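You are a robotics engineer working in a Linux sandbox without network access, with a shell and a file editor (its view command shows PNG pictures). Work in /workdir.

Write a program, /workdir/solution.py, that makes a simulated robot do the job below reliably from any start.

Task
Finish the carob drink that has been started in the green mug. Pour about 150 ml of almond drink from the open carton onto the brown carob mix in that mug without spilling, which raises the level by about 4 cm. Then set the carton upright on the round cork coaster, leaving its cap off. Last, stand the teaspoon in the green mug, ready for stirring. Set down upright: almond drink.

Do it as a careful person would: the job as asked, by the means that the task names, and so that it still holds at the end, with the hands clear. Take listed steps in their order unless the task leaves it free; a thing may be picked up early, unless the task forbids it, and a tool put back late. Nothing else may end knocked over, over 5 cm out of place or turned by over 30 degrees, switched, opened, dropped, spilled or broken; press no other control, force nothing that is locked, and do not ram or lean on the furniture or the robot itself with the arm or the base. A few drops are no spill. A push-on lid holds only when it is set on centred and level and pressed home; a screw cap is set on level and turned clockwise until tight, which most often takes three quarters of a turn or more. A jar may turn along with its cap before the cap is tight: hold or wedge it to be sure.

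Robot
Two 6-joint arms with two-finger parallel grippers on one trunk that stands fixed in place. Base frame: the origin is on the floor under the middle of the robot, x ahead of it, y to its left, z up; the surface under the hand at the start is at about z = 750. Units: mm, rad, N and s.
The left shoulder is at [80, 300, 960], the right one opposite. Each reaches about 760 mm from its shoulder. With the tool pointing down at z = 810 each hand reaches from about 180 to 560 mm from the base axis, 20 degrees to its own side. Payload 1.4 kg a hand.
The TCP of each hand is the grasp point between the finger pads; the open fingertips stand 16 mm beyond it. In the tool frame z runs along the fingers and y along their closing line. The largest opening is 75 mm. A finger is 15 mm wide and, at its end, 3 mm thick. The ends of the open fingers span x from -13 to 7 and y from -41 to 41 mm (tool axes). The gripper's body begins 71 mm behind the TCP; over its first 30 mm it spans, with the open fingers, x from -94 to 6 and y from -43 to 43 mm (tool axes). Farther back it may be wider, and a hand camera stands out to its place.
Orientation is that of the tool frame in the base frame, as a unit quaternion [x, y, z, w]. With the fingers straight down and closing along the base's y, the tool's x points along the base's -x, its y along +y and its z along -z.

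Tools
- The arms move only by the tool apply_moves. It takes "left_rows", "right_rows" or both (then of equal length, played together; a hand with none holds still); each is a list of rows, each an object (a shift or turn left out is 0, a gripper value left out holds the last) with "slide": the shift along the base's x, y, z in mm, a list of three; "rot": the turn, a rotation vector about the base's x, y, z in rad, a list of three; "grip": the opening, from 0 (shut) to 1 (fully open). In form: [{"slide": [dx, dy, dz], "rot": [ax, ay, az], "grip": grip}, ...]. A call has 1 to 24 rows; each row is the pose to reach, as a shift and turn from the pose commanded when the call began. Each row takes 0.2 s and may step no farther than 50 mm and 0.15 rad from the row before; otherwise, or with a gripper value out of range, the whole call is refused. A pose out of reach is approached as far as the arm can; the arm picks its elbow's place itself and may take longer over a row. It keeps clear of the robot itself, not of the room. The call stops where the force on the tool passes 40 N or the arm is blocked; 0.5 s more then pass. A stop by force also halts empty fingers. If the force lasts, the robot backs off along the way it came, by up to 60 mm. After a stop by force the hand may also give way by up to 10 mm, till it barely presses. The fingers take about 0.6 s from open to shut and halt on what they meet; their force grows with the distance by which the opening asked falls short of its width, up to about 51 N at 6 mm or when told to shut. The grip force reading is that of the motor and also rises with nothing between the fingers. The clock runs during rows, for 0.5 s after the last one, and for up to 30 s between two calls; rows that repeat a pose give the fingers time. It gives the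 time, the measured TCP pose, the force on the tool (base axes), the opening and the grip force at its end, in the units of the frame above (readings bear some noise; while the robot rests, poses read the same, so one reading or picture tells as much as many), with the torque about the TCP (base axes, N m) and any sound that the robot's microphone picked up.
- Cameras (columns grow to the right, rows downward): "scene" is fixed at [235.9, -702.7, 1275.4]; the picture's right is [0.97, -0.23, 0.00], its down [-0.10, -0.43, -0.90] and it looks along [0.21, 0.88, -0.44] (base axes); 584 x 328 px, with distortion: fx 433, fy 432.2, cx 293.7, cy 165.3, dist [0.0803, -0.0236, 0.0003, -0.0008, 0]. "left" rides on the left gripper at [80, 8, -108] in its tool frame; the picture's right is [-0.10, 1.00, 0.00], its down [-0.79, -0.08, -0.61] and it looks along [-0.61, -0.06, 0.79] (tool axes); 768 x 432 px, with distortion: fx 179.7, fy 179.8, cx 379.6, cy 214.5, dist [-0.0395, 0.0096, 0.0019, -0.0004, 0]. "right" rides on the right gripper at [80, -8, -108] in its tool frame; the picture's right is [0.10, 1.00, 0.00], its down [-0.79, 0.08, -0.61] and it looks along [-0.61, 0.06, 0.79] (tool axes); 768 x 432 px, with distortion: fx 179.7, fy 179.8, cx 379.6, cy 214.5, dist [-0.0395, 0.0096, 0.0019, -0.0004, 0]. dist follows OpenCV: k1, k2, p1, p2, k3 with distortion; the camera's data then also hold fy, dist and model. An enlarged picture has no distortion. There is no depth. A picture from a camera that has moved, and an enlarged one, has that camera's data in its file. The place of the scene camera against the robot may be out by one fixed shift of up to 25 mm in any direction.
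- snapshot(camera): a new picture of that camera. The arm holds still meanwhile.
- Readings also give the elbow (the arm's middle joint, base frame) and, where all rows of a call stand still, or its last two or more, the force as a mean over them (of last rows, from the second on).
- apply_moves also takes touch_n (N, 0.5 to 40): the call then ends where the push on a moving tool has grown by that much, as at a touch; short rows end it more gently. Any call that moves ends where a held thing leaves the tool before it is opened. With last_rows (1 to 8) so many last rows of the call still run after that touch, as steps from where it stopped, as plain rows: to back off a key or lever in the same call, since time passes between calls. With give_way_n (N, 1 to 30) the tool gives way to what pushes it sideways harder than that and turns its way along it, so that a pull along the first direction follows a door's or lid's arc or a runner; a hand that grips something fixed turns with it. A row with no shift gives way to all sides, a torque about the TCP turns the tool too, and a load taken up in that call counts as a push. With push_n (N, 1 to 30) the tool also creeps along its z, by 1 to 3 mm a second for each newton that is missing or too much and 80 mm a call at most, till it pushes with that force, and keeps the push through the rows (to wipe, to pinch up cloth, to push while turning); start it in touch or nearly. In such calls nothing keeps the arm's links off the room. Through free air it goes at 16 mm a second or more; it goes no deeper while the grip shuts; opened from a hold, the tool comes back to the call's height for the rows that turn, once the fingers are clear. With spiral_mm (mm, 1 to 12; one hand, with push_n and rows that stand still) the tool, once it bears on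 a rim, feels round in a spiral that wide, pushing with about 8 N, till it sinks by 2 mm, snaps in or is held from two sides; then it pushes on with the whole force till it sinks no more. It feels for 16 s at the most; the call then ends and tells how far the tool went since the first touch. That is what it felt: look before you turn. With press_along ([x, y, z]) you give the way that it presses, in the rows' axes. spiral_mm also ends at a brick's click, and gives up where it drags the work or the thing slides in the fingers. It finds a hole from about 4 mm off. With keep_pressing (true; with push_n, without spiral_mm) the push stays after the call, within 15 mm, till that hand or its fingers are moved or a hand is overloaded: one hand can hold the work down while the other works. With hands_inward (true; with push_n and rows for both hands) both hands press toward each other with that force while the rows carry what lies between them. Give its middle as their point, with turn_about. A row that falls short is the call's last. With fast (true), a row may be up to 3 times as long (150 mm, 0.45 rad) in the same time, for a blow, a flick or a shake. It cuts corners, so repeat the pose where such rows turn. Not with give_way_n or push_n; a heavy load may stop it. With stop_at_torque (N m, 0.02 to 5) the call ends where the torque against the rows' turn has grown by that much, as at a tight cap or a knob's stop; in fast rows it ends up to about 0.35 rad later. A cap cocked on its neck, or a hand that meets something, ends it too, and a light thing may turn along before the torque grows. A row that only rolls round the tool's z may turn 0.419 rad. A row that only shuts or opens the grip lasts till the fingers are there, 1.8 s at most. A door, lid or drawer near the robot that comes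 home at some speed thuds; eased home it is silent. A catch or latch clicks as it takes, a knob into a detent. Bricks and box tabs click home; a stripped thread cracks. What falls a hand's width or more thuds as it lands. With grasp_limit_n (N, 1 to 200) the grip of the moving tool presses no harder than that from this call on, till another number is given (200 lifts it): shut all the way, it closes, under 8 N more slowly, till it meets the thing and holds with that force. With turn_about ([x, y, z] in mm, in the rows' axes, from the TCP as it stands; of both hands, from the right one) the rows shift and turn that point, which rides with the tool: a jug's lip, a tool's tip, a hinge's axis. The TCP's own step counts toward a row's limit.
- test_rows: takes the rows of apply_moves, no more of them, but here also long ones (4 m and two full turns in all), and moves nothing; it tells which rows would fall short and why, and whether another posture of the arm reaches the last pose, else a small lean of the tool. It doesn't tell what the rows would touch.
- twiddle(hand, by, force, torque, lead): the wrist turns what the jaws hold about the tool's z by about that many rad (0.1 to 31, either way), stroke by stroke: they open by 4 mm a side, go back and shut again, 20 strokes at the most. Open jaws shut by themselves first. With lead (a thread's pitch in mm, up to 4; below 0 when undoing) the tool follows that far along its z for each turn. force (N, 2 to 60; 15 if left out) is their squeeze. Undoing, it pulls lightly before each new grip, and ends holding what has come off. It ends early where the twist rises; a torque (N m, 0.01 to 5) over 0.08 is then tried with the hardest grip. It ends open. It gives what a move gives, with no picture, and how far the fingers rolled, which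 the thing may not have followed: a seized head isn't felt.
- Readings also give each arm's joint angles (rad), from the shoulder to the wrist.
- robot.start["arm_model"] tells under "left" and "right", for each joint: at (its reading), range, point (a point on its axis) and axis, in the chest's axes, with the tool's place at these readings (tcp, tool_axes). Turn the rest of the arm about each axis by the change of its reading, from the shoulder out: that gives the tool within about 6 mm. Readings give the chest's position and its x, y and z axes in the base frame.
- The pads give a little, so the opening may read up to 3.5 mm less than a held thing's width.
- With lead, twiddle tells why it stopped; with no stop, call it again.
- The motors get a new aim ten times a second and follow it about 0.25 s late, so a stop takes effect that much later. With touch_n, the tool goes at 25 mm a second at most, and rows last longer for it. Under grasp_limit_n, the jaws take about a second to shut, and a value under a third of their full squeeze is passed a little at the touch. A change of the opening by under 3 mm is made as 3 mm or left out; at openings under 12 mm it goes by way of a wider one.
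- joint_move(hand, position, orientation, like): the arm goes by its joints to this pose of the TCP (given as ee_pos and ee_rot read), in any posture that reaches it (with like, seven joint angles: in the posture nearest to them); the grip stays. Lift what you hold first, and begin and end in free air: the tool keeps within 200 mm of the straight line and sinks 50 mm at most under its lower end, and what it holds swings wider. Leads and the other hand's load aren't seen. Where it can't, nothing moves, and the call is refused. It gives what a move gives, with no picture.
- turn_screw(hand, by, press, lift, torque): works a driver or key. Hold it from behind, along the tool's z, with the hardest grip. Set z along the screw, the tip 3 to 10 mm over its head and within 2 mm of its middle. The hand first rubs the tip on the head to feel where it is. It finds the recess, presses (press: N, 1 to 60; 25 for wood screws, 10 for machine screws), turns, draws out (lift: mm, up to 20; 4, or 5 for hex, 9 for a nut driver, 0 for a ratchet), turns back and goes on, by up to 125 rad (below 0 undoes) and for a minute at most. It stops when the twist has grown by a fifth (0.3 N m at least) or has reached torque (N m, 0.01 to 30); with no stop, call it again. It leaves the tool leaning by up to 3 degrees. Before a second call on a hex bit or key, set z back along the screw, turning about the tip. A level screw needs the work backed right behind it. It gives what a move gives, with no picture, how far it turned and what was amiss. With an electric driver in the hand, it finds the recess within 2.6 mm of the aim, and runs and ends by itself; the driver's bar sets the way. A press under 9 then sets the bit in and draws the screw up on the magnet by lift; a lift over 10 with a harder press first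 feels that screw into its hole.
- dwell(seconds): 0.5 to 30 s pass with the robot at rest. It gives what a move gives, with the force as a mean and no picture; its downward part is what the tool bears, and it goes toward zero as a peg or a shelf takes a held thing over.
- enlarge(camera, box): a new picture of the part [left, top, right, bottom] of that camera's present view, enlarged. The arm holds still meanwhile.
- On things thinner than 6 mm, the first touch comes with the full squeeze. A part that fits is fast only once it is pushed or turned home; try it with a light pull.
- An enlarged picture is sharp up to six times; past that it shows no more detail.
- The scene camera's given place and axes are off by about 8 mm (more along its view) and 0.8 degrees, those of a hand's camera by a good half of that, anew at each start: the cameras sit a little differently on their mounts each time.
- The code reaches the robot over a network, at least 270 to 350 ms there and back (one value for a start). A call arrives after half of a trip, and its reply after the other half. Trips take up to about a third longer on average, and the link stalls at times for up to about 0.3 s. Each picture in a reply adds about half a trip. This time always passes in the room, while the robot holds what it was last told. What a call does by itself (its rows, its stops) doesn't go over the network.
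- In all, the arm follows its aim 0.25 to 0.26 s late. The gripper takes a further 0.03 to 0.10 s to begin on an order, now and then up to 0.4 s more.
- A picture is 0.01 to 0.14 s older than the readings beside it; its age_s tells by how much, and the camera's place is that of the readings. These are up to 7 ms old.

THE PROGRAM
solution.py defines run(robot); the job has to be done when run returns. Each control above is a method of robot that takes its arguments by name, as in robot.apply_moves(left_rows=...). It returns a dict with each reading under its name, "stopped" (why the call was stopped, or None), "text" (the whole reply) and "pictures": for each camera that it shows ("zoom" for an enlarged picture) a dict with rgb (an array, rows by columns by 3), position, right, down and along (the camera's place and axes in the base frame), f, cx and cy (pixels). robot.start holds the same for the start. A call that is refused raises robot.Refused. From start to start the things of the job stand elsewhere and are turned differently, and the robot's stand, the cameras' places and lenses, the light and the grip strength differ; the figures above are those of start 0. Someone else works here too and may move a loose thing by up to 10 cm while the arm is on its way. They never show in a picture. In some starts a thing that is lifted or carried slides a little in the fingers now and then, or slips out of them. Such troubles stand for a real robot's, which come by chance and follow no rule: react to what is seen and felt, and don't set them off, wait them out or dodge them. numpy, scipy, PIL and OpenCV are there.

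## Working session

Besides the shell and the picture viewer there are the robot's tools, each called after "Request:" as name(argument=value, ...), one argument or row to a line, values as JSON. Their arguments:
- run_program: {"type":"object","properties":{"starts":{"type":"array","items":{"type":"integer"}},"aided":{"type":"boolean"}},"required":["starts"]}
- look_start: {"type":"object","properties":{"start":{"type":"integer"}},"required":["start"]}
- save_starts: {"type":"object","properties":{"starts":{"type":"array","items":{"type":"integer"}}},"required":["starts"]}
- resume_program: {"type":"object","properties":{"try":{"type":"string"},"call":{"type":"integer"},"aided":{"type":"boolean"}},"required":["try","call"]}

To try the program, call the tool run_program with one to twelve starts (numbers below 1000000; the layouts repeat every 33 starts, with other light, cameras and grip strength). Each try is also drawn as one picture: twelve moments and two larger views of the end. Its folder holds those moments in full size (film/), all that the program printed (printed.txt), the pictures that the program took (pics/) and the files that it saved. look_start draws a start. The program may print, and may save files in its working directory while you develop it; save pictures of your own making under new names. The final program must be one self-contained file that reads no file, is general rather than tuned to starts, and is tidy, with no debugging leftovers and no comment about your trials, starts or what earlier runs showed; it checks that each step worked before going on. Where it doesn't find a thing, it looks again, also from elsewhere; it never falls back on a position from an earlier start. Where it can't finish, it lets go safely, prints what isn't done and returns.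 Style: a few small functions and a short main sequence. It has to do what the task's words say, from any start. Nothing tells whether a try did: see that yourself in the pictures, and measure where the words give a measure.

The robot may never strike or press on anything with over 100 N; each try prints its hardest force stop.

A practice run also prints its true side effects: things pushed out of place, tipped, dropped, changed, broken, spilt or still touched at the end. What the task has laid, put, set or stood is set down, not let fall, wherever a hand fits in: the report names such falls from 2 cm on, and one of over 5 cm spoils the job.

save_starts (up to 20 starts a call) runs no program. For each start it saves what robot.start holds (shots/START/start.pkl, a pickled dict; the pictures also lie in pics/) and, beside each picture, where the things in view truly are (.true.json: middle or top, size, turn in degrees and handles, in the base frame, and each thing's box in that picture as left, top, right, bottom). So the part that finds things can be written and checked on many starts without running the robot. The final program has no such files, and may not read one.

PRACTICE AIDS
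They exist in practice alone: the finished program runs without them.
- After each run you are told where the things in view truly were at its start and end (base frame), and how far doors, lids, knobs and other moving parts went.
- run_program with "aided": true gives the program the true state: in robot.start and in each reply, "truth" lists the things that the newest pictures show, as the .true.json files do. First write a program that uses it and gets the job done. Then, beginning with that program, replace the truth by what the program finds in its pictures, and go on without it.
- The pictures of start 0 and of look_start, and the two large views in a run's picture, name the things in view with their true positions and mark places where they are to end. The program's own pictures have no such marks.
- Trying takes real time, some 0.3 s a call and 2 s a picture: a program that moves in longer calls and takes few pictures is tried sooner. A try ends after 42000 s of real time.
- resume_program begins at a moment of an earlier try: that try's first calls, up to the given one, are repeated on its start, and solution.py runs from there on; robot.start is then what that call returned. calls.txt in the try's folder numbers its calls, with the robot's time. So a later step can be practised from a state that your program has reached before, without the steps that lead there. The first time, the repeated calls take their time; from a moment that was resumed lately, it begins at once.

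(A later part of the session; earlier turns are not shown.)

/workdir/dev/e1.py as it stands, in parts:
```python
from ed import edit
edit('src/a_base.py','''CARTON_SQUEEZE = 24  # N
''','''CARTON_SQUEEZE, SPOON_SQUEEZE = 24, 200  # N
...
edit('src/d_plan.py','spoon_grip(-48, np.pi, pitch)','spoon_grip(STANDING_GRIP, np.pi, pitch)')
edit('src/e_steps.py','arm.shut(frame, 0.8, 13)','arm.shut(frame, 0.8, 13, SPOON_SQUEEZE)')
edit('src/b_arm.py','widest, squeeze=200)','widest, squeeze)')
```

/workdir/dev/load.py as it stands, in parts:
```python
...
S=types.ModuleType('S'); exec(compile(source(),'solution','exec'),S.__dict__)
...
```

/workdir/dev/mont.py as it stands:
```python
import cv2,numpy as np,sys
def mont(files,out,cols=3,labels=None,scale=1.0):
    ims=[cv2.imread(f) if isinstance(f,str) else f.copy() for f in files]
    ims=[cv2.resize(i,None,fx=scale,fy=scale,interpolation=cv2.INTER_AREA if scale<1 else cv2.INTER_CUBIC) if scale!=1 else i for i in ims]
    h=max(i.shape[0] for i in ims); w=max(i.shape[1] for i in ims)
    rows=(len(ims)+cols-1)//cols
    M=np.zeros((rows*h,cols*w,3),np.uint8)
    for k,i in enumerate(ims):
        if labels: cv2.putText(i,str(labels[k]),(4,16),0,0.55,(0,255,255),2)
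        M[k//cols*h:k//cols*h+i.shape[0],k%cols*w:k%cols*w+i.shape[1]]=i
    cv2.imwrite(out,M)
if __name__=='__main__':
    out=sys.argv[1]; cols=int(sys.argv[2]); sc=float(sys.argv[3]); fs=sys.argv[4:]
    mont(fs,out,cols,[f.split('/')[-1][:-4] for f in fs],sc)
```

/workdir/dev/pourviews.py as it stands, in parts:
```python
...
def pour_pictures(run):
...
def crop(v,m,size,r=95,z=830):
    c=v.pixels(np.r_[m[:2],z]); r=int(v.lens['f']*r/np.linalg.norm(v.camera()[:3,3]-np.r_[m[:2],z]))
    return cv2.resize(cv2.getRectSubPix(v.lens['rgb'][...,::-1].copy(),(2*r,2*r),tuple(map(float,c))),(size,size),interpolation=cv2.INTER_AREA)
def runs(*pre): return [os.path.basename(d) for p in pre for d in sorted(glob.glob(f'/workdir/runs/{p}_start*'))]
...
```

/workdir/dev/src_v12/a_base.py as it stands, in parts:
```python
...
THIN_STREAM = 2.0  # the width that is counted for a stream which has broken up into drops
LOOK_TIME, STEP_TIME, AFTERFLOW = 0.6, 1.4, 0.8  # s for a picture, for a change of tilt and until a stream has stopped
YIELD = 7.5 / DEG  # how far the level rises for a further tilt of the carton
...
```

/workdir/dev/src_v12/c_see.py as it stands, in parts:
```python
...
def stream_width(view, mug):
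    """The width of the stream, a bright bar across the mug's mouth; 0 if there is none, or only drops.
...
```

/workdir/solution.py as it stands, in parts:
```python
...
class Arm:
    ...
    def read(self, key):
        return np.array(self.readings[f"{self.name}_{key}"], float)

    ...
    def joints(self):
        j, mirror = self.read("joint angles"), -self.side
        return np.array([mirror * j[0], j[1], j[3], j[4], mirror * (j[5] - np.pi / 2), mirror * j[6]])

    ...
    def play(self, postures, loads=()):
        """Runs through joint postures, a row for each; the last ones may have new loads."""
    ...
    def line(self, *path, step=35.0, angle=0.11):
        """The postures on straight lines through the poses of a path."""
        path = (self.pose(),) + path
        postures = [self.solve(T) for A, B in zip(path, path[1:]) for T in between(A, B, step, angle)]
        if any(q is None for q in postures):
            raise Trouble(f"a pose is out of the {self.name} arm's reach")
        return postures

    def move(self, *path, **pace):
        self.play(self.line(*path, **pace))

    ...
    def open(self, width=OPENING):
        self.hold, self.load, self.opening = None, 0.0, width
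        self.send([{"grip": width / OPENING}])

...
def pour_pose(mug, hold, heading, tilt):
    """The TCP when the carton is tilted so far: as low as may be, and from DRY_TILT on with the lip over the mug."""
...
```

View /workdir/dev/m.png

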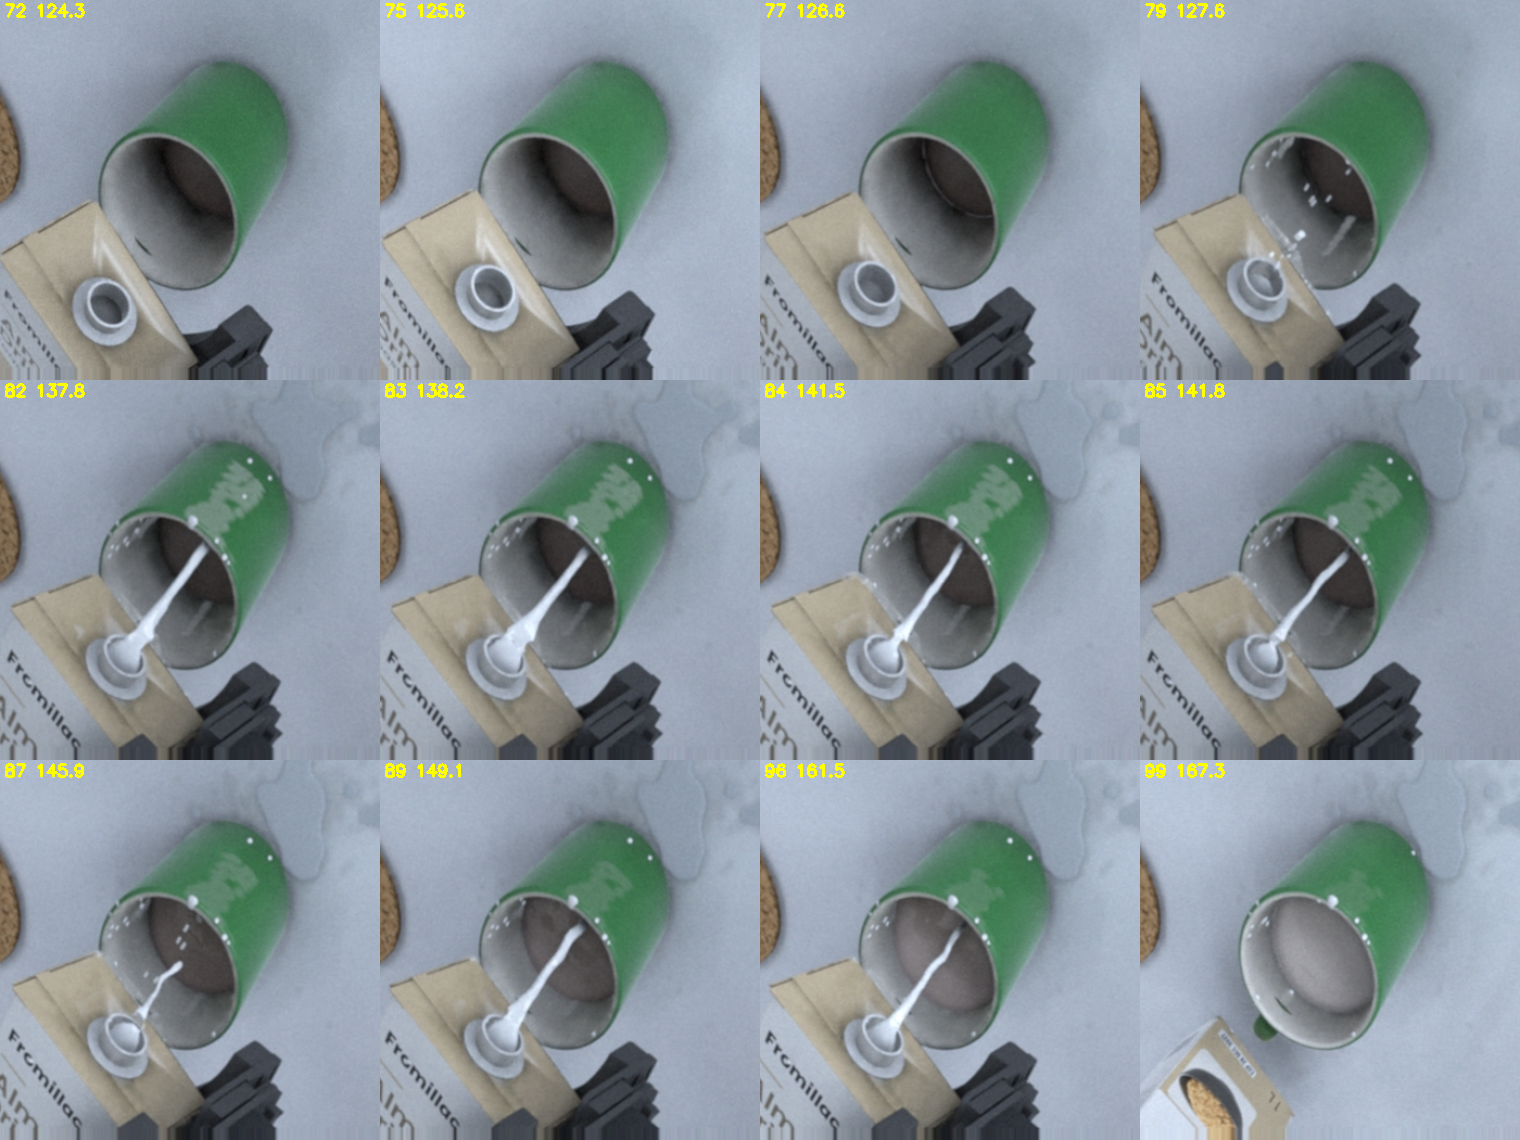

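```bash
cd /workdir; a=$(grep -n "^def aim_spout" solution.py | cut -d: -f1); sed -n "$((a-45)),$((a+135))p" solution.py
```

```text
    arm, start, mug = scene.left, upright(scene.left.held_pose()), scene.spots["mug"]
    halfway = between(start, frame, 1)
    halfway = halfway[len(halfway) // 2]
    away = ring(bearing(mug, halfway[:2, 3]))
    for route in (*([pose(detour * away) @ halfway] for detour in (0, 30, 60, 100)), [above(start, 100), above(frame, 100)]):
        frames = [F for A, B in zip([start] + route, route + [frame]) for F in between(A, B, 20, 0.08)]
        cartons = np.vstack([place(F, CARTON_POINTS) for F in frames])
        clear = len(route) > 1 or scene.room(np.c_[cartons, np.zeros(len(cartons))], ["table"]) > 8
        if clear and scene.ease(arm, [F @ arm.hold for F in frames], arm.load) > 0.02:
            return arm.move(*(carried(arm, F, arm.load) for F in frames), angle=0.125)
    raise Trouble("the carton finds no free way")


def set_down(scene, frame):
    """Lowers the carton to a frame, lets the surface take its weight and lets go."""
    arm = scene.left
    T = frame @ arm.hold
    way = arm.line(above(T, min(arm.pose()[2, 3] - T[2, 3], 10)), T, step=8, angle=0.06)
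    arm.play(way + way[-1:] * 5, np.linspace(arm.load, 0, 6))
    leave_carton(scene)


def watch_mug(arm, scene):
    """A view of the mug and the room over it, by which its spot is corrected; None if the mug is no longer there."""
    mug = scene.spots["mug"]
    view = arm.look(np.vstack([around(mug, 52, MUG_TOP), np.r_[mug[:2], MUG_TOP + 90]]))
    seen = refine(view, "mug", mug)
    if seen is None:
        return None
    scene.spots["mug"] = seen[0]
    return view


def tip(scene, heading, end):
    """Changes the carton's tilt to end, briskly where it is so great that the drink may run."""
    arm, poses, axis = scene.left, [], scene.left.held_pose()[:3, 2]
    tilt = np.arctan2(axis @ ring(heading - POUR_SIDE), axis[2])
    while tilt != end or not poses:
        pace = (6.5 if tilt > DRY_TILT else 4.5) * DEG
        tilt = np.clip(end, tilt - pace, tilt + pace)
        T = pour_pose(scene.spots["mug"], arm.hold, heading, tilt)
        poses.append(carried(arm, T @ np.linalg.inv(arm.hold), arm.load) if tilt == 0 else T)
    arm.move(*poses, angle=0.125)


def aim_spout(arm, view, T):
    """Takes most of the spout's miss, as seen with the TCP sent to T, into the hold, so that the next move makes it up."""
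    offset = spout_offset(view, T @ np.linalg.inv(arm.hold))
    if offset is not None:
        arm.hold = pose(0.7 * (SPOUT_SAG * ring(np.array(-POUR_SIDE)) - offset)) @ arm.hold


def run_stream(scene, heading):
    """Tips the carton until a full stream runs, and keeps that up until the level is about to reach its goal.

    A thin stream breaks up into stray drops, so the steps are brisk until it is full, and never go back.
    While splashes hide the level it is taken to rise as under a full stream.
    """
    arm, tilt, width = scene.left, DRY_TILT, 0.0
    level = last_seen = scene.level
    tip(scene, heading, tilt)
    check_carton(scene)
    T = arm.pose()
    for _ in range(60):
        passed = LOOK_TIME
        most = max((scene.goal - level + 4.5 * (THIN_STREAM - width)) / YIELD, scene.wet_tilt - 7 * DEG - tilt)
        step = min(np.interp(width, [1.5, 3.65], [4.5, 0]) * DEG, most)
        if step > 0.5 * DEG:
            tilt, passed = tilt + step, LOOK_TIME + STEP_TIME
            if tilt > LAST_TILT:
                return
            T = pour_pose(scene.spots["mug"], arm.hold, heading, tilt)
            arm.move(T)
        view = watch_mug(scene.right, scene)
        if view is None:
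            return
        if AIMING_TILTS[0] < tilt < AIMING_TILTS[1]:
            aim_spout(arm, view, T)
        width = max(stream_width(view, scene.spots["mug"]), THIN_STREAM if width else 0.0)
        rate = min(FLOW * width ** 2, 1.2 * FULL_FLOW)
        seen = drink_level(view, scene.spots["mug"], last_seen - 3, level + rate * passed + 10)
        level, last_seen = seen or level + FULL_FLOW * passed, seen or last_seen
        if scene.goal - level < max(rate * AFTERFLOW, SHORTFALL):
            scene.wet_tilt = tilt
            return


def pour_once(scene, heading):
    """Brings the carton beside the mug, lets the drink run if the mug is still there, and rights the carton."""
    arm = scene.left
    carry(scene, pour_pose(scene.spots["mug"], arm.hold, heading, 0) @ np.linalg.inv(arm.hold))
    check_carton(scene)
    if watch_mug(scene.right, scene):
        try:
            run_stream(scene, heading)
        finally:
            if arm.hold is not None:
                tip(scene, heading, 0)


def get_ready_to_pour(scene):
    """Chooses the way to tip the carton and puts the right camera where it looks into the mug; gives the heading."""
    left, mug = scene.left, scene.spots["mug"]
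    heading, = best(pour_headings(scene), "tip the carton over the mug")
    poses = [pour_pose(mug, left.hold, heading, tilt) for tilt in np.linspace(0, LAST_TILT, 6)]
    postures = [left.solve(T) for T in between(left.pose(), poses[0], 80, 0.4) + poses]
    swept = np.vstack([left.bulk(left.aim(q, load)) for q in postures if q is not None for load in (0, left.load)])
    if not look_from(scene.right, scene, np.r_[mug[:2], MUG_TOP - 20], heading - POUR_SIDE, 370, (55, 53, 57), swept):
        raise Trouble("the right camera finds no place to look into the mug from")
    return heading


def read_level(scene):
    """Reads the resting level in the mug, and at the first time sets its goal; False if it is not seen."""
    view = watch_mug(scene.right, scene)
    level = view and drink_level(view, scene.spots["mug"], *((scene.level - 8, 80) if scene.goal else (10, 48)))
    if level:
        scene.level, scene.goal = level, scene.goal or level + RISE
    return bool(level)


def pour_drink(scene):
    """Pours until the level in the mug has risen by RISE."""
    take_carton(scene)
    for _ in range(6):
        heading = get_ready_to_pour(scene)
        check_carton(scene)
        if read_level(scene) and scene.level < scene.goal - SHORTFALL:
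            pour_once(scene, heading)
        if not read_level(scene):
            find(scene.right, scene, "mug")
        elif scene.level >= scene.goal - SHORTFALL:
            return
    raise Trouble("the level in the mug did not come right")


def coaster_near(view, spot):
    """The coaster's spot and edges if enough of its rim shows round the given spot, under the carton; else None."""
    return refine(view, "coaster", spot * [1, 1, 0], share=0.25)


def hover_over_coaster(scene, aside):
    """Carries the carton over the coaster, whose spot the right camera then corrects; goes back if it is not there."""
    left, right = scene.arms
    coaster, waiting = scene.spots["coaster"], upright(left.held_pose())
    frame, = best(coaster_frames(scene), "reach the coaster")
    postures = np.linspace(left.joints(), left.solve(above(frame @ left.hold, CARRY_HEIGHT)), 5)
    bulks = [left.bulk(left.aim(q, left.load)) for q in postures]
    if not look_from(right, scene, np.r_[coaster[:2], TABLE], bearing(coaster, right.shoulder) + aside, 380,
                     (48, 42, 54, 36, 30), np.vstack(bulks), bulks[-1]):
        return False
    check_carton(scene)
    carry(scene, above(frame, CARRY_HEIGHT))
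    check_carton(scene)
    seen = coaster_near(right.look(around(coaster, 80)), coaster)
    if seen:
        scene.spots["coaster"] = seen[0]
    else:
        carry(scene, waiting)
    return bool(seen)


def set_carton_on_coaster(scene):
    """Sets the carton on the coaster and looks that it stands there."""
    left, right = scene.arms
    if left.hold is None:
        search(left, scene, "coaster")
        take_carton(scene)
    if not ("coaster" in scene.spots and hover_over_coaster(scene, 0)):
        find(right, scene, "coaster")
        if not any(hover_over_coaster(scene, aside) for aside in (0, 0.7, -0.7)):
            raise Trouble("the coaster was not seen under the carton")
    coaster = scene.spots["coaster"]
    set_down(scene, standing(*coaster[:2], spot_of(left.held_pose())[2], COASTER_TOP))
    first = right.look(around(coaster, 80))
    park(right, scene)
    carton, second = find(left, scene, "carton")
    if apart(carton, coaster) > 22 or not (coaster_near(first, coaster) or coaster_near(second, coaster)):
        raise Trouble("the carton did not come to stand on the coaster")
```

```bash
cd /workdir/dev; cat fpics.py; ls ../runs/068_start435/pics | grep png | sed -n 50,104p | tr '\n' ' '; ls *.py | tr '\n' ' '; ls ../runs/068_start435/film
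```

```text
import sys,glob,cv2,json,types,os,numpy as np
sys.path.insert(0,'/workdir/dev')
from mont import mont
def files(run,lo,hi):
    d=glob.glob(f'/workdir/runs/{run}*')[0]
    return {i:f'{d}/pics/{i:03d}_zoom.png' for i in range(lo,hi+1) if os.path.exists(f'{d}/pics/{i:03d}_zoom.png')}
def fview(S,path,white=None):
    j=json.load(open(path.replace('.png','.json'))); j['rgb']=cv2.imread(path)[...,::-1]
    arm=types.SimpleNamespace(white=white,joints=lambda:None); v=S.View(arm,j); cam=S.picture_pose(j); v.camera=lambda error=None:cam
    return v
if __name__=='__main__':
    F={}
    for part in sys.argv[2].split(','):
        a,*b=part.split('-'); F.update(files(sys.argv[1],int(a),int(b[0] if b else a)))
    mont([cv2.imread(f) for f in F.values()],'/workdir/dev/m.png',int(sys.argv[3]),list(F),float(sys.argv[4]))
116_zoom.png 119_zoom.png 123_zoom.png 125_zoom.png 128_zoom.png 142_zoom.png 145_zoom.png 147_zoom.png 172_zoom.png 174_zoom.png 176_zoom.png 188_zoom.png 193_zoom.png 195_zoom.png 202_zoom.png after.py calls.py clear.py cmd.py cmd2.py dev_rot.py e1.py e2.py e3.py ed.py errfit.py exp_head.py feas.py fp.py fpics.py fric.py harness.py kin.py lay.py lint.py load.py mkpour.py mkpv.py mont.py ov.py pd.py pics.py pours.py pourviews.py pv.py recal.py replay.py rows.py rp.py show.py spoons.py stiff.py stiff2.py summ.py survey.py t.py t1.py t10.py t2.py t3.py t4.py t5.py t6.py t7.py t8.py t9.py t_c.py t_c2.py t_c3.py t_c4.py t_c5.py t_cal.py t_cam.py t_det.py t_e1.py t_e2.py t_e3.py t_e4.py t_e5.py t_e6.py t_f1.py t_f2.py t_fin.py t_g.py t_gain.py t_h2.py t_h3.py t_hg.py t_lev.py t_m.py t_m2.py t_m3.py t_n3.py t_near.py t_near2.py t_plan.py t_s1.py t_s2.py t_s3.py t_s4.py t_s5.py t_s6.py t_sh.py t_slid.py t_sp.py t_sp2.py t_spoon.py t_spoon2.py t_spoon3.py t_str.py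 t_str2.py t_x.py tr.py traces.py truecam.py v425.py x1.py x2.py x3.py x4.py x5.py x6.py x7.py xh.py xlib.py xs.py 00_0s.png
01_22s.png
02_48s.png
03_71s.png
04_91s.png
05_112s.png
06_125s.png
07_149s.png
08_177s.png
09_209s.png
10_247s.png
11_290s.png
```

```bash
cd /workdir/dev; ls ../runs/068_start435/pics | grep png | tr '\n' ' '; echo; sed -n 44,78p ../runs/068_start435/calls.txt | tr '\n' ';'; echo; for f in xlib.py x5.py x6.py x7.py; do echo "--- $f"; cat $f; done
```

```text
000_left.png 000_right.png 000_scene.png 006_zoom.png 007_zoom.png 010_zoom.png 014_zoom.png 016_zoom.png 017_zoom.png 021_zoom.png 022_zoom.png 025_zoom.png 027_zoom.png 031_zoom.png 032_zoom.png 038_zoom.png 042_zoom.png 048_zoom.png 054_zoom.png 055_zoom.png 057_zoom.png 058_zoom.png 061_zoom.png 063_zoom.png 065_zoom.png 068_zoom.png 070_zoom.png 072_zoom.png 075_zoom.png 077_zoom.png 079_zoom.png 082_zoom.png 083_zoom.png 084_zoom.png 085_zoom.png 087_zoom.png 089_zoom.png 090_zoom.png 092_zoom.png 093_zoom.png 094_zoom.png 095_zoom.png 096_zoom.png 099_zoom.png 101_zoom.png 104_zoom.png 105_zoom.png 110_zoom.png 112_zoom.png 116_zoom.png 119_zoom.png 123_zoom.png 125_zoom.png 128_zoom.png 142_zoom.png 145_zoom.png 147_zoom.png 172_zoom.png 174_zoom.png 176_zoom.png 188_zoom.png 193_zoom.png 195_zoom.png 202_zoom.png 
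44 94.2 s apply_moves;45 94.5 s enlarge;46 95.1 s enlarge;47 99.0 s apply_moves;48 99.3 s enlarge;49 101.2 s apply_moves;50 101.6 s enlarge;51 103.4 s apply_moves;52 103.7 s enlarge;53 105.5 s apply_moves;54 105.8 s enlarge;55 107.7 s apply_moves;56 108.0 s enlarge;57 109.8 s apply_moves;58 110.2 s enlarge;59 112.0 s apply_moves;60 112.3 s enlarge;61 114.1 s apply_moves;62 114.4 s enlarge;63 116.3 s apply_moves;64 116.6 s enlarge;65 118.5 s apply_moves;66 118.8 s enlarge;67 119.3 s enlarge;68 119.8 s enlarge;69 120.3 s enlarge;70 122.1 s apply_moves;71 122.5 s enlarge;72 124.3 s apply_moves;73 124.6 s enlarge;74 125.1 s enlarge;75 125.6 s enlarge;76 126.1 s enlarge;77 126.6 s enlarge;78 127.1 s enlarge;
--- xlib.py
SURVEY={'left':[[-0.15,-0.08,1.18,1.4,-0.2,0.3],[0.7,-0.1,0.95,1.4,1.1,-1.4],[-0.28,-0.3,1.3,1.1,0.24,-1.5],[-0.6,-0.19,1.15,1.3,-0.82,0.96]],
 'right':[[0.41,0.06,1.07,1.4,-0.2,0.3],[0.93,-0.08,0.95,1.35,0.76,-0.83],[0.47,-0.15,1.0,1.3,-0.27,1.6],[0.0,0.1,0.95,1.2,-0.85,1.5]]}
AREA=np.array([(280,-160,750),(280,-160,850),(280,400,750),(280,400,950),(760,-100,750),(760,320,750),(680,320,950)])
def survey(robot):
    arms=[Arm(robot,n) for n in SIDE]; L,R=arms; views=[]
    for a in arms:
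        T=a.pose(); x,y=T[:2,3]
        a.move(pose([x,y,940],T[:3,:3]),pose([x-10,y,1070],pointing(np.arctan2(y-300*a.side,x-60),1.0)))
    L.swing(np.array([0.4,-0.08,1.18,1.4,0,0]))
    for a in (R,L):
        f=[]
        for i,q in enumerate(SURVEY[a.name]):
            a.swing(np.array(q)); views.append(a.look(AREA))
            if i in(0,3): f.append(a.look(box=[290,160,470,260]))
        a.tips=find_fingertips(f)
        if a is R: a.swing(np.array([-0.2,-0.08,1.18,1.4,0,0]))
    scene=Scene(arms); scene.calibrate(views)
    return arms,scene
def box(c,r): return np.array(c)+np.array(list(itertools.product(*[(-x,x) for x in r])))
def gaze(arm,eye,target,tilt=0.55):
    d=np.array(target,float)-eye; R=pointing(np.arctan2(d[1],d[0]),np.arctan2(-d[2],np.hypot(d[0],d[1]))+0.66-tilt)
    return pose(eye-R@arm.mount[:3,3],R)
def tr(robot,n='almond drink carton'):
    t=robot.truth[n]; return t['centre'],t['yaw'],t['tilt'],{k:v for k,v in t.items() if k not in('name','centre','yaw','tilt','size','handles')}
def lattice(xs,ys,zs): return np.array(list(itertools.product(xs,ys,zs)),float)
CARTON_POINTS=lattice(np.linspace(-45,45,7),[-30,30],np.linspace(0,191,14))
HAND_POINTS=np.vstack([lattice(np.linspace(-94,10,7),[-58,58],[-58]),lattice(np.linspace(-94,6,5),[-45,45],[-75,-100]),lattice([-40,7],[-45,45],[-20]),lattice([65,95],[-10,25],[-122,-94])])
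def pour_pose(mug,G,heading,gamma,tilt,back=15,gap=12):
    u=np.array([np.cos(gamma),-np.sin(gamma),0]); R=turn('z',heading)@matrix(np.cross(UP,u)*tilt)
    lip=np.r_[mug[:2],0]-back*turn('z',heading)@u
    C=pose(lip-R@(u*SPOUT_RADIUS+SPOUT_TOP*UP),R)
    P=np.vstack([place(C,CARTON_POINTS),place(C@G,HAND_POINTS)])
    r=np.linalg.norm(P[:,:2]-mug[:2],axis=1)
    floor=np.interp(r,[50,62,88,100],[MUG_TOP+gap,MUG_TOP+gap-8,MUG_TOP+gap-12,TABLE+35])
    return pose([0,0,(floor-P[:,2]).max()])@C
def watch(arm,target,azim,others,dist=330,elev=56):
    opts=[]
    for da,de,dd,tilt,pan,roll in itertools.product((0,-20,20,-40,40,-60,60),(0,-5,6),(0,-50,50,100),(0.3,0.55,0.7),(0,-0.45,0.45,-0.9,0.9),(0,-0.6,0.6)):
        opts.append((abs(da)/40+abs(de)/10+abs(dd)/80+0.5*abs(pan)+abs(tilt-0.55)+0.3*abs(roll),da,de,dd,tilt,pan,roll))
    for c,da,de,dd,tilt,pan,roll in sorted(opts):
        e=(elev+de)*DEG; eye=target+(dist+dd)*(np.cos(e)*ring(np.array(azim+da*DEG))+np.sin(e)*UP)
        R=pointing(azim+da*DEG+np.pi,e,roll)@turn('x',pan)@turn('y',0.66-tilt)
        T=pose(eye-R@arm.mount[:3,3],R); m=arm.margin(T)
        if m>0.08 and gap(body(arm.side,arm.solve(T)),others)>50: return c,T,(da,de,dd,tilt,pan,roll,m)
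--- x5.py
arm = scene.left
A = standing(*spot_of(arm.held_pose()), z=TABLE + 45)
frame, = best(coaster_frames(scene), ""); B = above(frame, 40)
plain = Arm.rows; MOST_DROOP = 1
def trip(F):
    try: arm.move(*(X @ arm.hold for X in between(arm.held_pose(), F, 20, 0.08))); return f'{arm.load:.1f}'
    except Trouble as e:
        if arm.hold is None: raise
        for _ in range(3):
            try: lift_carton(scene); break
            except Trouble: pass
        return 'B'
for extra in (0, 2, 1, 0, 2):
    def rows(self, way, loads, extra=extra):
        r = plain(self, way, loads); return r + r[-1:] * extra
    Arm.rows = rows; o = []
    for k in range(5): o.append(trip(B)); o.append(trip(A))
    print(extra, ' '.join(o), f'droop {arm.droop(B @ arm.hold):.2f}')
--- x6.py
def experiment(scene, robot):
    arm = scene.left
    def send(rows):
        r = robot.apply_moves(left_rows=rows); arm.readings.update(r); return r['stopped']
    def row(s, r): return {'slide': list(map(float, s)), 'rot': list(map(float, r))}
    home = arm.read_pose(); axis = home[:3, 1] * np.sign(np.cross(home[:3, 1], home[:3, 2])[2]) * -1
    def ramp_test(name, dz, da, repeat, n):
        T0 = arm.read_pose(); cmd = T0.copy()
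        for k in range(1, n + 1):
            st = send([row(dz * UP, da * axis)] * repeat); cmd = pose(cmd[:3, 3] + dz * UP, matrix(da * axis) @ cmd[:3, :3])
            if st: print(name, 'STOP', k, st[11:40], 'prev', last); return
            M = arm.read_pose(); last = f'{np.linalg.norm(cmd[:3, 3] - M[:3, 3]):.0f}mm {np.linalg.norm(rotvec(cmd[:3, :3] @ M[:3, :3].T)):.3f}rad F{arm.read("force")[2]:.0f}'
        print(name, 'no stop', last)
        send([row(-dz * n * f * UP, -da * n * f * axis) for f in (0.2, 0.4, 0.6, 0.8, 1)])
    def pulse(name, dz, da, hold, back, after):
        n = 4
        rows = [row(dz * f / n * UP, da * f / n * axis) for f in range(1, n + 1)] + [row(dz * UP, da * axis)] * hold
        rows += [row(dz * f * UP, da * f * axis) for f in np.linspace(1, back, 3)[1:]] + [row(dz * back * UP, da * back * axis)] * after
        st = send(rows); print(name, dz, da, 'rows', len(rows), st and st[11:40])
        if not st: send([row(-dz * back * f * UP, -da * back * f * axis) for f in (0.5, 1)])
    ramp_test('both', -6, 0.016, 1, 22)
    ramp_test('both x4', -6, 0.016, 4, 22)
    ramp_test('pos', -6, 0, 1, 18)
    for hold, after in ((0, 0), (0, 3), (3, 3)): pulse(f'pulse hold {hold} after {after}', -115, 0.3, hold, 0.5, after)
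--- x7.py
def experiment(scene, robot):
    global RESTS
    arm = scene.left; T0 = arm.pose(); frame = standing(*spot_of(arm.held_pose()))
    for RESTS, share in ((4, 0.75), (4, 1.0), (3, 1.0), (2, 1.0), (4, 1.2), (1, 0.75), (1, 1.0)):
        try:
            arm.play([arm.joints()] * 3 + [arm.solve(above(arm.pose(), height)) for height in (8, 20)], load=share * HEAVIEST)
            o = f'rose {arm.pose()[2, 3] - T0[2, 3]:.0f} load {arm.load:.1f};'
            arm.move(carried(arm, above(frame, CARRY_HEIGHT)), step=15, angle=0.08)
            o += f' rose {arm.pose()[2, 3] - T0[2, 3]:.0f} load {arm.load:.1f} droop {arm.droop(arm.pose()):.2f}'
        except Trouble as e: o = str(e)[25:60]
        correct_hold(scene); print(RESTS, share, o, 'slid', (arm.hold - scene.first_hold)[:3, 3], held(arm, 'carton')[:8])
        T = frame @ arm.hold
        arm.move(above(T, min(arm.pose()[2, 3] - T[2, 3], 10)), T, step=8, angle=0.06, load=0)
```

```bash
cd /workdir/dev; cat > t11.py <<'E'
from pourviews import *
rows=[]
for run in runs('065','068'):
    V,m=pour_pictures(run); ids=list(V); W={i:round(float(S.stream_width(V[i],m)),1) for i in ids}
    wet=[i for i in ids if W[i]>2.2]
    if not wet: continue
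    k=ids.index(wet[0]); rows.append((k,run,V,m,ids,W))
rows.sort(key=lambda r:r[0]); ims=[];names=[]
for k,run,V,m,ids,W in rows:
    print(run,k,[W[i] for i in ids[max(k-2,0):k+6]])
    j=min(k+1,len(ids)-1); ims.append(crop(V[ids[j]],m,250,85,845)); names.append(f'{run[-3:]} k{k} w{W[ids[k]]}')
mont(ims,'/workdir/dev/m.png',6,names,1.0)
E
python3 t11.py
```

```text
bash:  9231 Killed                     python3 t11.py
```

```bash
cd /workdir/dev; cat > t11.py <<'E'
from pourviews import *
import gc
rows=[]
for run in runs('065','068'):
    V,m=pour_pictures(run); ids=list(V); W={i:round(float(S.stream_width(V[i],m)),1) for i in ids}
    wet=[i for i in ids if W[i]>2.2]
    if wet:
        k=ids.index(wet[0]); j=min(k+1,len(ids)-1)
        rows.append((k,run,[W[i] for i in ids[max(k-2,0):k+6]],crop(V[ids[j]],m,250,85,845),W[ids[k]]))
    del V; gc.collect()
rows.sort(key=lambda r:r[0])
for r in rows: print(r[1],r[0],r[2])
mont([r[3] for r in rows],'/workdir/dev/m.png',6,[f'{r[1][-3:]} k{r[0]} w{r[4]}' for r in rows],1.0)
E
python3 t11.py
```

```text
065_start430 8 [0.0, 0.0, 3.2, 2.0, 4.2, 4.2, 3.8, 3.6]
065_start425 9 [0.0, 0.0, 3.2, 3.2, 0.0, 3.9, 4.0, 4.0]
065_start426 9 [0.0, 0.0, 4.8, 4.2, 3.2, 3.2, 3.8, 3.8]
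065_start427 9 [0.0, 0.0, 3.8, 3.8, 3.5, 3.5, 3.2, 3.2]
065_start429 9 [0.0, 0.0, 2.8, 4.8, 4.2, 4.0, 3.5, 3.0]
065_start431 9 [0.0, 0.0, 3.8, 4.0, 3.8, 3.1, 3.2, 2.8]
065_start433 9 [0.0, 0.0, 5.0, 0.0, 3.8, 4.8, 3.8, 2.8]
068_start434 9 [0.0, 0.0, 4.0, 3.9, 3.5, 3.5, 2.5, 3.8]
068_start441 9 [0.0, 0.0, 3.2, 2.8, 3.5, 3.5, 3.2, 3.0]
068_start446 9 [0.0, 0.0, 3.0, 0.0, 3.5, 3.2, 3.5, 4.0]
065_start422 10 [0.0, 0.0, 4.0, 3.8, 0.0, 4.2, 4.2, 4.2]
065_start423 10 [0.0, 0.0, 4.0, 4.8, 3.8, 3.2, 3.8, 3.5]
065_start432 10 [0.0, 0.0, 4.8, 3.0, 4.0, 2.5, 4.2, 3.8]
068_start435 10 [0.0, 0.0, 4.5, 4.5, 3.8, 3.5, 2.8, 4.0]
068_start436 10 [0.0, 0.0, 3.5, 3.2, 3.5, 3.2, 3.5, 3.0]
068_start437 10 [0.0, 0.0, 3.2, 4.0, 3.2, 3.2, 3.5, 2.2]
068_start438 10 [0.0, 0.0, 4.2, 4.0, 3.0, 4.0, 2.8, 4.2]
068_start440 10 [0.0, 0.0, 4.2, 4.8, 3.2, 4.0, 3.0, 4.0]
068_start442 10 [0.0, 1.9, 3.1, 3.2, 3.8, 3.5, 3.0, 3.2]
068_start443 10 [0.0, 0.0, 4.0, 5.0, 4.0, 3.5, 2.8, 4.6]
068_start444 10 [0.0, 0.0, 4.2, 3.8, 3.5, 3.0, 3.8, 3.2]
068_start445 10 [0.0, 2.2, 3.2, 3.2, 3.8, 3.2, 3.4, 3.2]
065_start428 11 [0.0, 0.0, 3.8, 4.5, 3.5, 2.8, 4.0, 3.5]
```

View /workdir/dev/m.png

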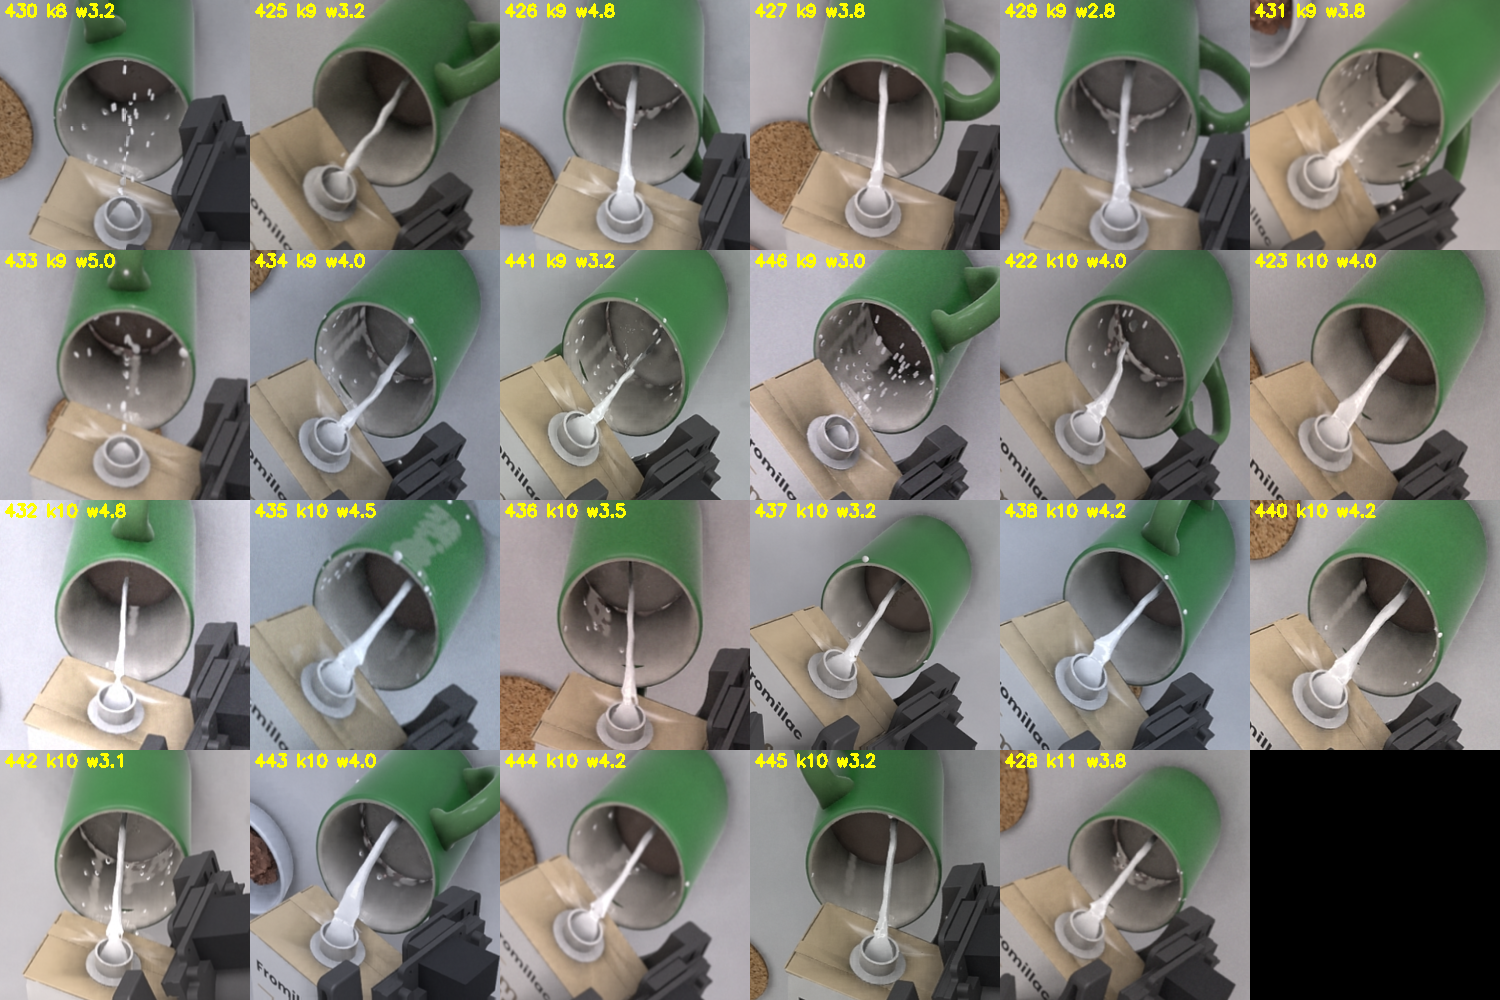

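```bash
cd /workdir; a=$(grep -n "def send" solution.py | cut -d: -f1); sed -n "$((a-2)),$((a+95))p" solution.py; grep -n "def between" -A10 solution.py
```

```text
        return 0.0 if q is None else np.linalg.norm(rotvec(forward(self.side, self.aim(q, load))[:3, :3] @ T[:3, :3].T))

    def send(self, rows, **options):
        reply = self.robot.apply_moves(**{f"{self.name}_rows": rows}, **options)
        self.readings.update(reply)
        stopped = reply["stopped"] or ""
        if "now the measured one" in stopped:
            self.load = 0.0
        # The opening only tells of the carton: a spoon that has rolled flat in the fingers reads as next to nothing
        emptied = self.name == "left" and self.read("grip_width") < CARTON[1] / 2
        if self.hold is not None and (emptied or "left the tool" in stopped):
            self.hold, self.load = None, 0.0
            raise Trouble(f"the {self.name} hand lost what it held")
        if stopped:
            raise Trouble(f"the {self.name} arm was stopped: {stopped}")

    def rows(self, way, loads):
        """The rows of a call that leads along a way of postures, of which the first is the present one.

        Under a load they wait for the arm and then ease off onto the joints' friction, which leaves the least droop.
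        """
        aims = [self.aim(q, load, q - before) for before, q, load in zip(way[:1] + way, way, loads)]
        rest = self.aim(way[-1], loads[-1])
        aims = [forward(self.side, q) for q in aims + ([aims[-1], rest, rest] if loads[-1] else [rest])]
        return [{"slide": (T - aims[0])[:3, 3].tolist(), "rot": rotvec(T[:3, :3] @ aims[0][:3, :3].T).tolist()}
                for A, B in zip(aims, aims[1:]) for T in between(A, B, 49, 0.148)]

    def play(self, postures, loads=()):
        """Runs through joint postures, a row for each; the last ones may have new loads."""
        way, first = [self.joints(), *postures], 0
        loads = [self.load] * (len(way) - len(loads)) + list(loads)
        while first < len(postures):
            last = min(first + 23, len(postures))
            while len(rows := self.rows(way[first:last + 1], loads[first:last + 1])) > 24:
                last -= 1
            first, self.load = last, loads[last]
            try:
                self.send(rows)
            except Trouble:
                self.weigh(way[last], loads[last])
                raise
        self.weigh(way[-1], loads[-1])

    def weigh(self, q, expected):
        """Corrects an expected load by how far the arm has come to rest below the posture q."""
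        if expected and self.hold is not None:
            levers = self.levers(q)
            extra = levers @ (q - self.joints()) / (levers @ (self.aim(q, 1.0) - q))
            self.load = np.clip(self.load + extra, 0.1, 1.3 * HEAVIEST)

    def line(self, *path, step=35.0, angle=0.11):
        """The postures on straight lines through the poses of a path."""
        path = (self.pose(),) + path
        postures = [self.solve(T) for A, B in zip(path, path[1:]) for T in between(A, B, step, angle)]
        if any(q is None for q in postures):
            raise Trouble(f"a pose is out of the {self.name} arm's reach")
        return postures

    def move(self, *path, **pace):
        self.play(self.line(*path, **pace))

    def swing(self, *route):
        """Moves by the joints through the postures of a route."""
        postures = [self.joints()]
        for q in route:
            poses = [forward(self.side, p) for p in np.linspace(postures[-1], q, 21)]
            rows = max(len(between(A, B, 2.0, 0.006)) for A, B in zip(poses, poses[1:]))
            postures += list(np.linspace(postures[-1], q, rows + 1)[1:])
        self.play(postures[1:])

    def open(self, width=OPENING):
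        self.hold, self.load, self.opening = None, 0.0, width
        self.send([{"grip": width / OPENING}])

    def shut(self, frame, narrowest, widest, squeeze):
        """Shuts the fingers on a thing that rests at frame; tells by their opening whether they hold it."""
        self.send([{"grip": 0.0}], grasp_limit_n=squeeze)
        if not narrowest < self.read("grip_width") < widest:
            return False
        self.hold = square(np.linalg.inv(frame) @ self.pose())
        self.taken_at = standing(*spot_of(self.held_pose()), frame[2, 3])
        return True

    def look(self, points=None, box=None):
        """An enlarged picture of the part of the camera's view that holds these points, taken once the arm is still."""
        size = np.array(self.lens["rgb"].shape[1::-1])
        if box is None:
            pixels = project(self.pose() @ self.true_mount(), self.lens, points)
            low, high = np.clip(pixels.min(0) - 10, 0, size - 40), np.clip(pixels.max(0) + 10, 40, size)
            box = [*low, *high]
        for _ in range(3):
            picture = self.robot.enlarge(camera=self.name, box=[int(edge) for edge in box])["pictures"]["zoom"]
            if np.linalg.norm(picture["position"] - (self.read_pose() @ self.mount)[:3, 3]) < 2.2:
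                break
            self.readings.update(self.robot.dwell(seconds=0.5))
        return View(self, picture, box)


156:def between(A, B, step=40.0, angle=0.12):
157-    """Poses on the straight way from A to B, without A."""
158-    shift, spin = B[:3, 3] - A[:3, 3], rotvec(B[:3, :3] @ A[:3, :3].T)
159-    n = int(max(np.linalg.norm(shift) / step, np.linalg.norm(spin) / angle)) + 1
160-    return [pose(A[:3, 3] + shift * i / n, matrix(spin * i / n) @ A[:3, :3]) for i in range(1, n + 1)]
161-
162-
163-def chain(side, q):
164-    """Shoulder, elbow and the two wrist points at the joint angles q, and the TCP's pose."""
165-    yaw = turn("z", q[0])
166-    wrist = yaw @ turn("y", q[1] + q[2] + q[3])
```

```bash
cd /workdir; python3 - <<'E'
p='src/e_steps.py'; s=open(p).read()
old='''            T = pour_pose(scene.spots["mug"], arm.hold, heading, tilt)
            arm.move(T)
'''
new='''            T = pour_pose(scene.spots["mug"], arm.hold, heading, tilt)
            arm.play(np.linspace(arm.joints(), arm.line(T)[-1], STEP_ROWS + 1)[1:])
'''
assert old in s; s=s.replace(old,new); open(p,'w').write(s)
p='src/a_base.py'; s=open(p).read()
old='LOOK_TIME, STEP_TIME, AFTERFLOW = 0.6, 1.4, 0.8 '
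assert old in s
s=s.replace(old,'STEP_ROWS = 3  # for a change of tilt: about one swing of the drink in the carton, so that it does not slosh\nLOOK_TIME, STEP_TIME, AFTERFLOW = 0.6, 1.8, 0.8 ')
open(p,'w').write(s)
E
cat src/[a-y]_*.py > solution.py; python3 dev/lint.py solution.py | grep -v "unused local"; python3 -c "import solution"; diff <(cat dev/src_v12/[a-y]_*.py) solution.py
```

```text
lines 1688 prints 7 open( 1
37c37,38
< LOOK_TIME, STEP_TIME, AFTERFLOW = 0.6, 1.4, 0.8  # s for a picture, for a change of tilt and until a stream has stopped
---
> STEP_ROWS = 3  # for a change of tilt: about one swing of the drink in the carton, so that it does not slosh
> LOOK_TIME, STEP_TIME, AFTERFLOW = 0.6, 1.8, 0.8  # s for a picture, for a change of tilt and until a stream has stopped
1380c1381
<             arm.move(T)
---
>             arm.play(np.linspace(arm.joints(), arm.line(T)[-1], STEP_ROWS + 1)[1:])
```

Request:
run_program(
  starts=[435,433,446],
)

```text
start 435: the program ran to its end; ended at 295 s after 175 calls; force stops 0; side effects: none; picture: runs/069_start435/film.png
truly, at the start (base frame, mm): almond drink carton middle [448.0, 259.0, 851.0], turned -5.0 degrees; mug middle [457.0, 94.0, 797.0], turned 93.0 degrees; coaster middle [590.0, 229.0, 753.0], turned -94.0 degrees; teaspoon middle [349.0, -109.0, 757.0], turned 53.0 degrees; lid middle [350.0, 420.0, 755.0], turned -90.0 degrees; kitchen scale tare button middle [472.0, 541.0, 769.0], slid to -0.0 (shut 0.0, open 2.0); small dish middle [635.0, -276.0, 763.0], turned -90.0 degrees; napkin middle [561.0, -476.0, 752.0], its own corners [[489.0, -391.0, 751.0], [486.0, -403.0, 752.0], [494.0, -400.0, 753.0], [496.0, -399.0, 755.0]], 27% lying open; kitchen scale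 middle [555.0, 600.0, 759.0], turned -87.0 degrees; lid middle [635.0, 344.0, 849.0], turned -75.0 degrees; carob jar middle [635.0, 344.0, 801.0], turned -75.0 degrees
truly, at the end (base frame, mm): almond drink carton middle [584.0, 226.0, 857.0], turned -7.0 degrees; mug middle [457.0, 94.0, 797.0], turned 93.0 degrees; coaster middle [590.0, 229.0, 753.0], turned -94.0 degrees; teaspoon middle [469.0, 91.0, 820.0], turned -134.0 degrees; lid middle [350.0, 420.0, 755.0], turned -90.0 degrees; kitchen scale tare button middle [472.0, 541.0, 769.0], slid to -0.0 (shut 0.0, open 2.0); lid middle [635.0, 344.0, 849.0], turned -75.0 degrees
truly, parts that move: kitchen scale tare button slides from 0 (shut) to 2 (open) mm: -0 at the start, -0 to -0 on the way, -0 at the end; syrup bottle flip lid turns from 0 (shut) to 150 (open) degrees: -0 at the start, -0 to -0 on the way, -0 at the end
Done: the level has risen by 36 mm, the carton is on the coaster and the spoon stands in the mug.

start 433: the program ran to its end; ended at 242 s after 133 calls; force stops 0; side effects: none; picture: runs/069_start433/film.png
truly, at the start (base frame, mm): almond drink carton middle [483.0, 290.0, 851.0], turned 126.0 degrees; mug middle [407.0, -12.0, 797.0], turned -97.0 degrees; coaster middle [450.0, 131.0, 753.0], turned 176.0 degrees; teaspoon middle [250.0, -225.0, 757.0], turned 164.0 degrees; lid middle [350.0, 370.0, 755.0], turned -90.0 degrees; small dish middle [635.0, -345.0, 763.0], turned -90.0 degrees; kitchen scale tare button middle [472.0, 491.0, 769.0], slid to -0.0 (shut 0.0, open 2.0); napkin middle [561.0, -526.0, 752.0], its own corners [[489.0, -441.0, 751.0], [486.0, -453.0, 752.0], [494.0, -450.0, 753.0], [496.0, -449.0, 755.0]],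 27% lying open; lid middle [635.0, 275.0, 849.0], turned -75.0 degrees; carob jar middle [635.0, 275.0, 801.0], turned -75.0 degrees; kitchen scale middle [555.0, 550.0, 759.0], turned -87.0 degrees; painted mug middle [750.0, -98.0, 801.0], turned -90.0 degrees
truly, at the end (base frame, mm): almond drink carton middle [456.0, 133.0, 857.0], turned 118.0 degrees; mug middle [407.0, -12.0, 797.0], turned -97.0 degrees; coaster middle [450.0, 131.0, 753.0], turned 176.0 degrees; teaspoon middle [422.0, 21.0, 820.0], turned -136.0 degrees; lid middle [350.0, 370.0, 755.0], turned -90.0 degrees; kitchen scale tare button middle [472.0, 491.0, 769.0], slid to -0.0 (shut 0.0, open 2.0)
truly, parts that move: kitchen scale tare button slides from 0 (shut) to 2 (open) mm: -0 at the start, -0 to -0 on the way, -0 at the end; syrup bottle flip lid turns from 0 (shut) to 150 (open) degrees: -0 at the start, -0 to -0 on the way, -0 at the end
Done: the level has risen by 39 mm, the carton is on the coaster and the spoon stands in the mug.

start 446: the program ran to its end; ended at 366 s after 206 calls; force stops 0; side effects: none; picture: runs/069_start446/film.png
truly, at the start (base frame, mm): almond drink carton middle [399.0, 154.0, 851.0], turned -27.0 degrees; mug middle [490.0, -10.0, 797.0], turned -117.0 degrees; coaster middle [431.0, 290.0, 753.0], turned 41.0 degrees; teaspoon middle [618.0, -223.0, 757.0], turned -45.0 degrees; lid middle [538.0, 361.0, 849.0], turned -30.0 degrees; kitchen scale tare button middle [340.0, 398.0, 769.0], slid to -0.0 (shut 0.0, open 2.0); lid middle [339.0, 226.0, 755.0], turned -45.0 degrees; carob jar middle [538.0, 361.0, 801.0], turned -30.0 degrees; kitchen scale middle [357.0, 499.0, 759.0], turned -42.0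 degrees; small dish middle [732.0, 223.0, 763.0], turned -45.0 degrees; lid middle [581.0, 623.0, 859.0], turned -37.0 degrees; almonds jar middle [581.0, 623.0, 806.0], turned -37.0 degrees; syrup bottle flip lid middle [817.0, 421.0, 921.0], turned to -0.0 degrees (shut 0.0, open 150.0); syrup bottle middle [817.0, 421.0, 833.0], turned -51.0 degrees
truly, at the end (base frame, mm): almond drink carton middle [431.0, 293.0, 857.0], turned -20.0 degrees; mug middle [490.0, -10.0, 797.0], turned -117.0 degrees; coaster middle [431.0, 290.0, 753.0], turned 41.0 degrees; teaspoon middle [517.0, 17.0, 821.0], turned -146.0 degrees; lid middle [538.0, 361.0, 849.0], turned -30.0 degrees; kitchen scale tare button middle [340.0, 398.0, 769.0], slid to -0.0 (shut 0.0, open 2.0); kitchen scale middle [357.0, 499.0, 759.0], turned -42.0 degrees; carob jar middle [538.0, 361.0, 801.0], turned -30.0 degrees; lid middle [581.0, 623.0, 859.0], turned -37.0 degrees; lid middle [339.0, 226.0, 755.0], turned -45.0 degrees
truly, parts that move: kitchen scale tare button slides from 0 (shut) to 2 (open) mm: -0 at the start, -0 to -0 on the way, -0 at the end; syrup bottle flip lid turns from 0 (shut) to 150 (open) degrees: -0 at the start, -0 to -0 on the way, -0 at the end
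Done: the level has risen by 39 mm, the carton is on the coaster and the spoon stands in the mug.
```

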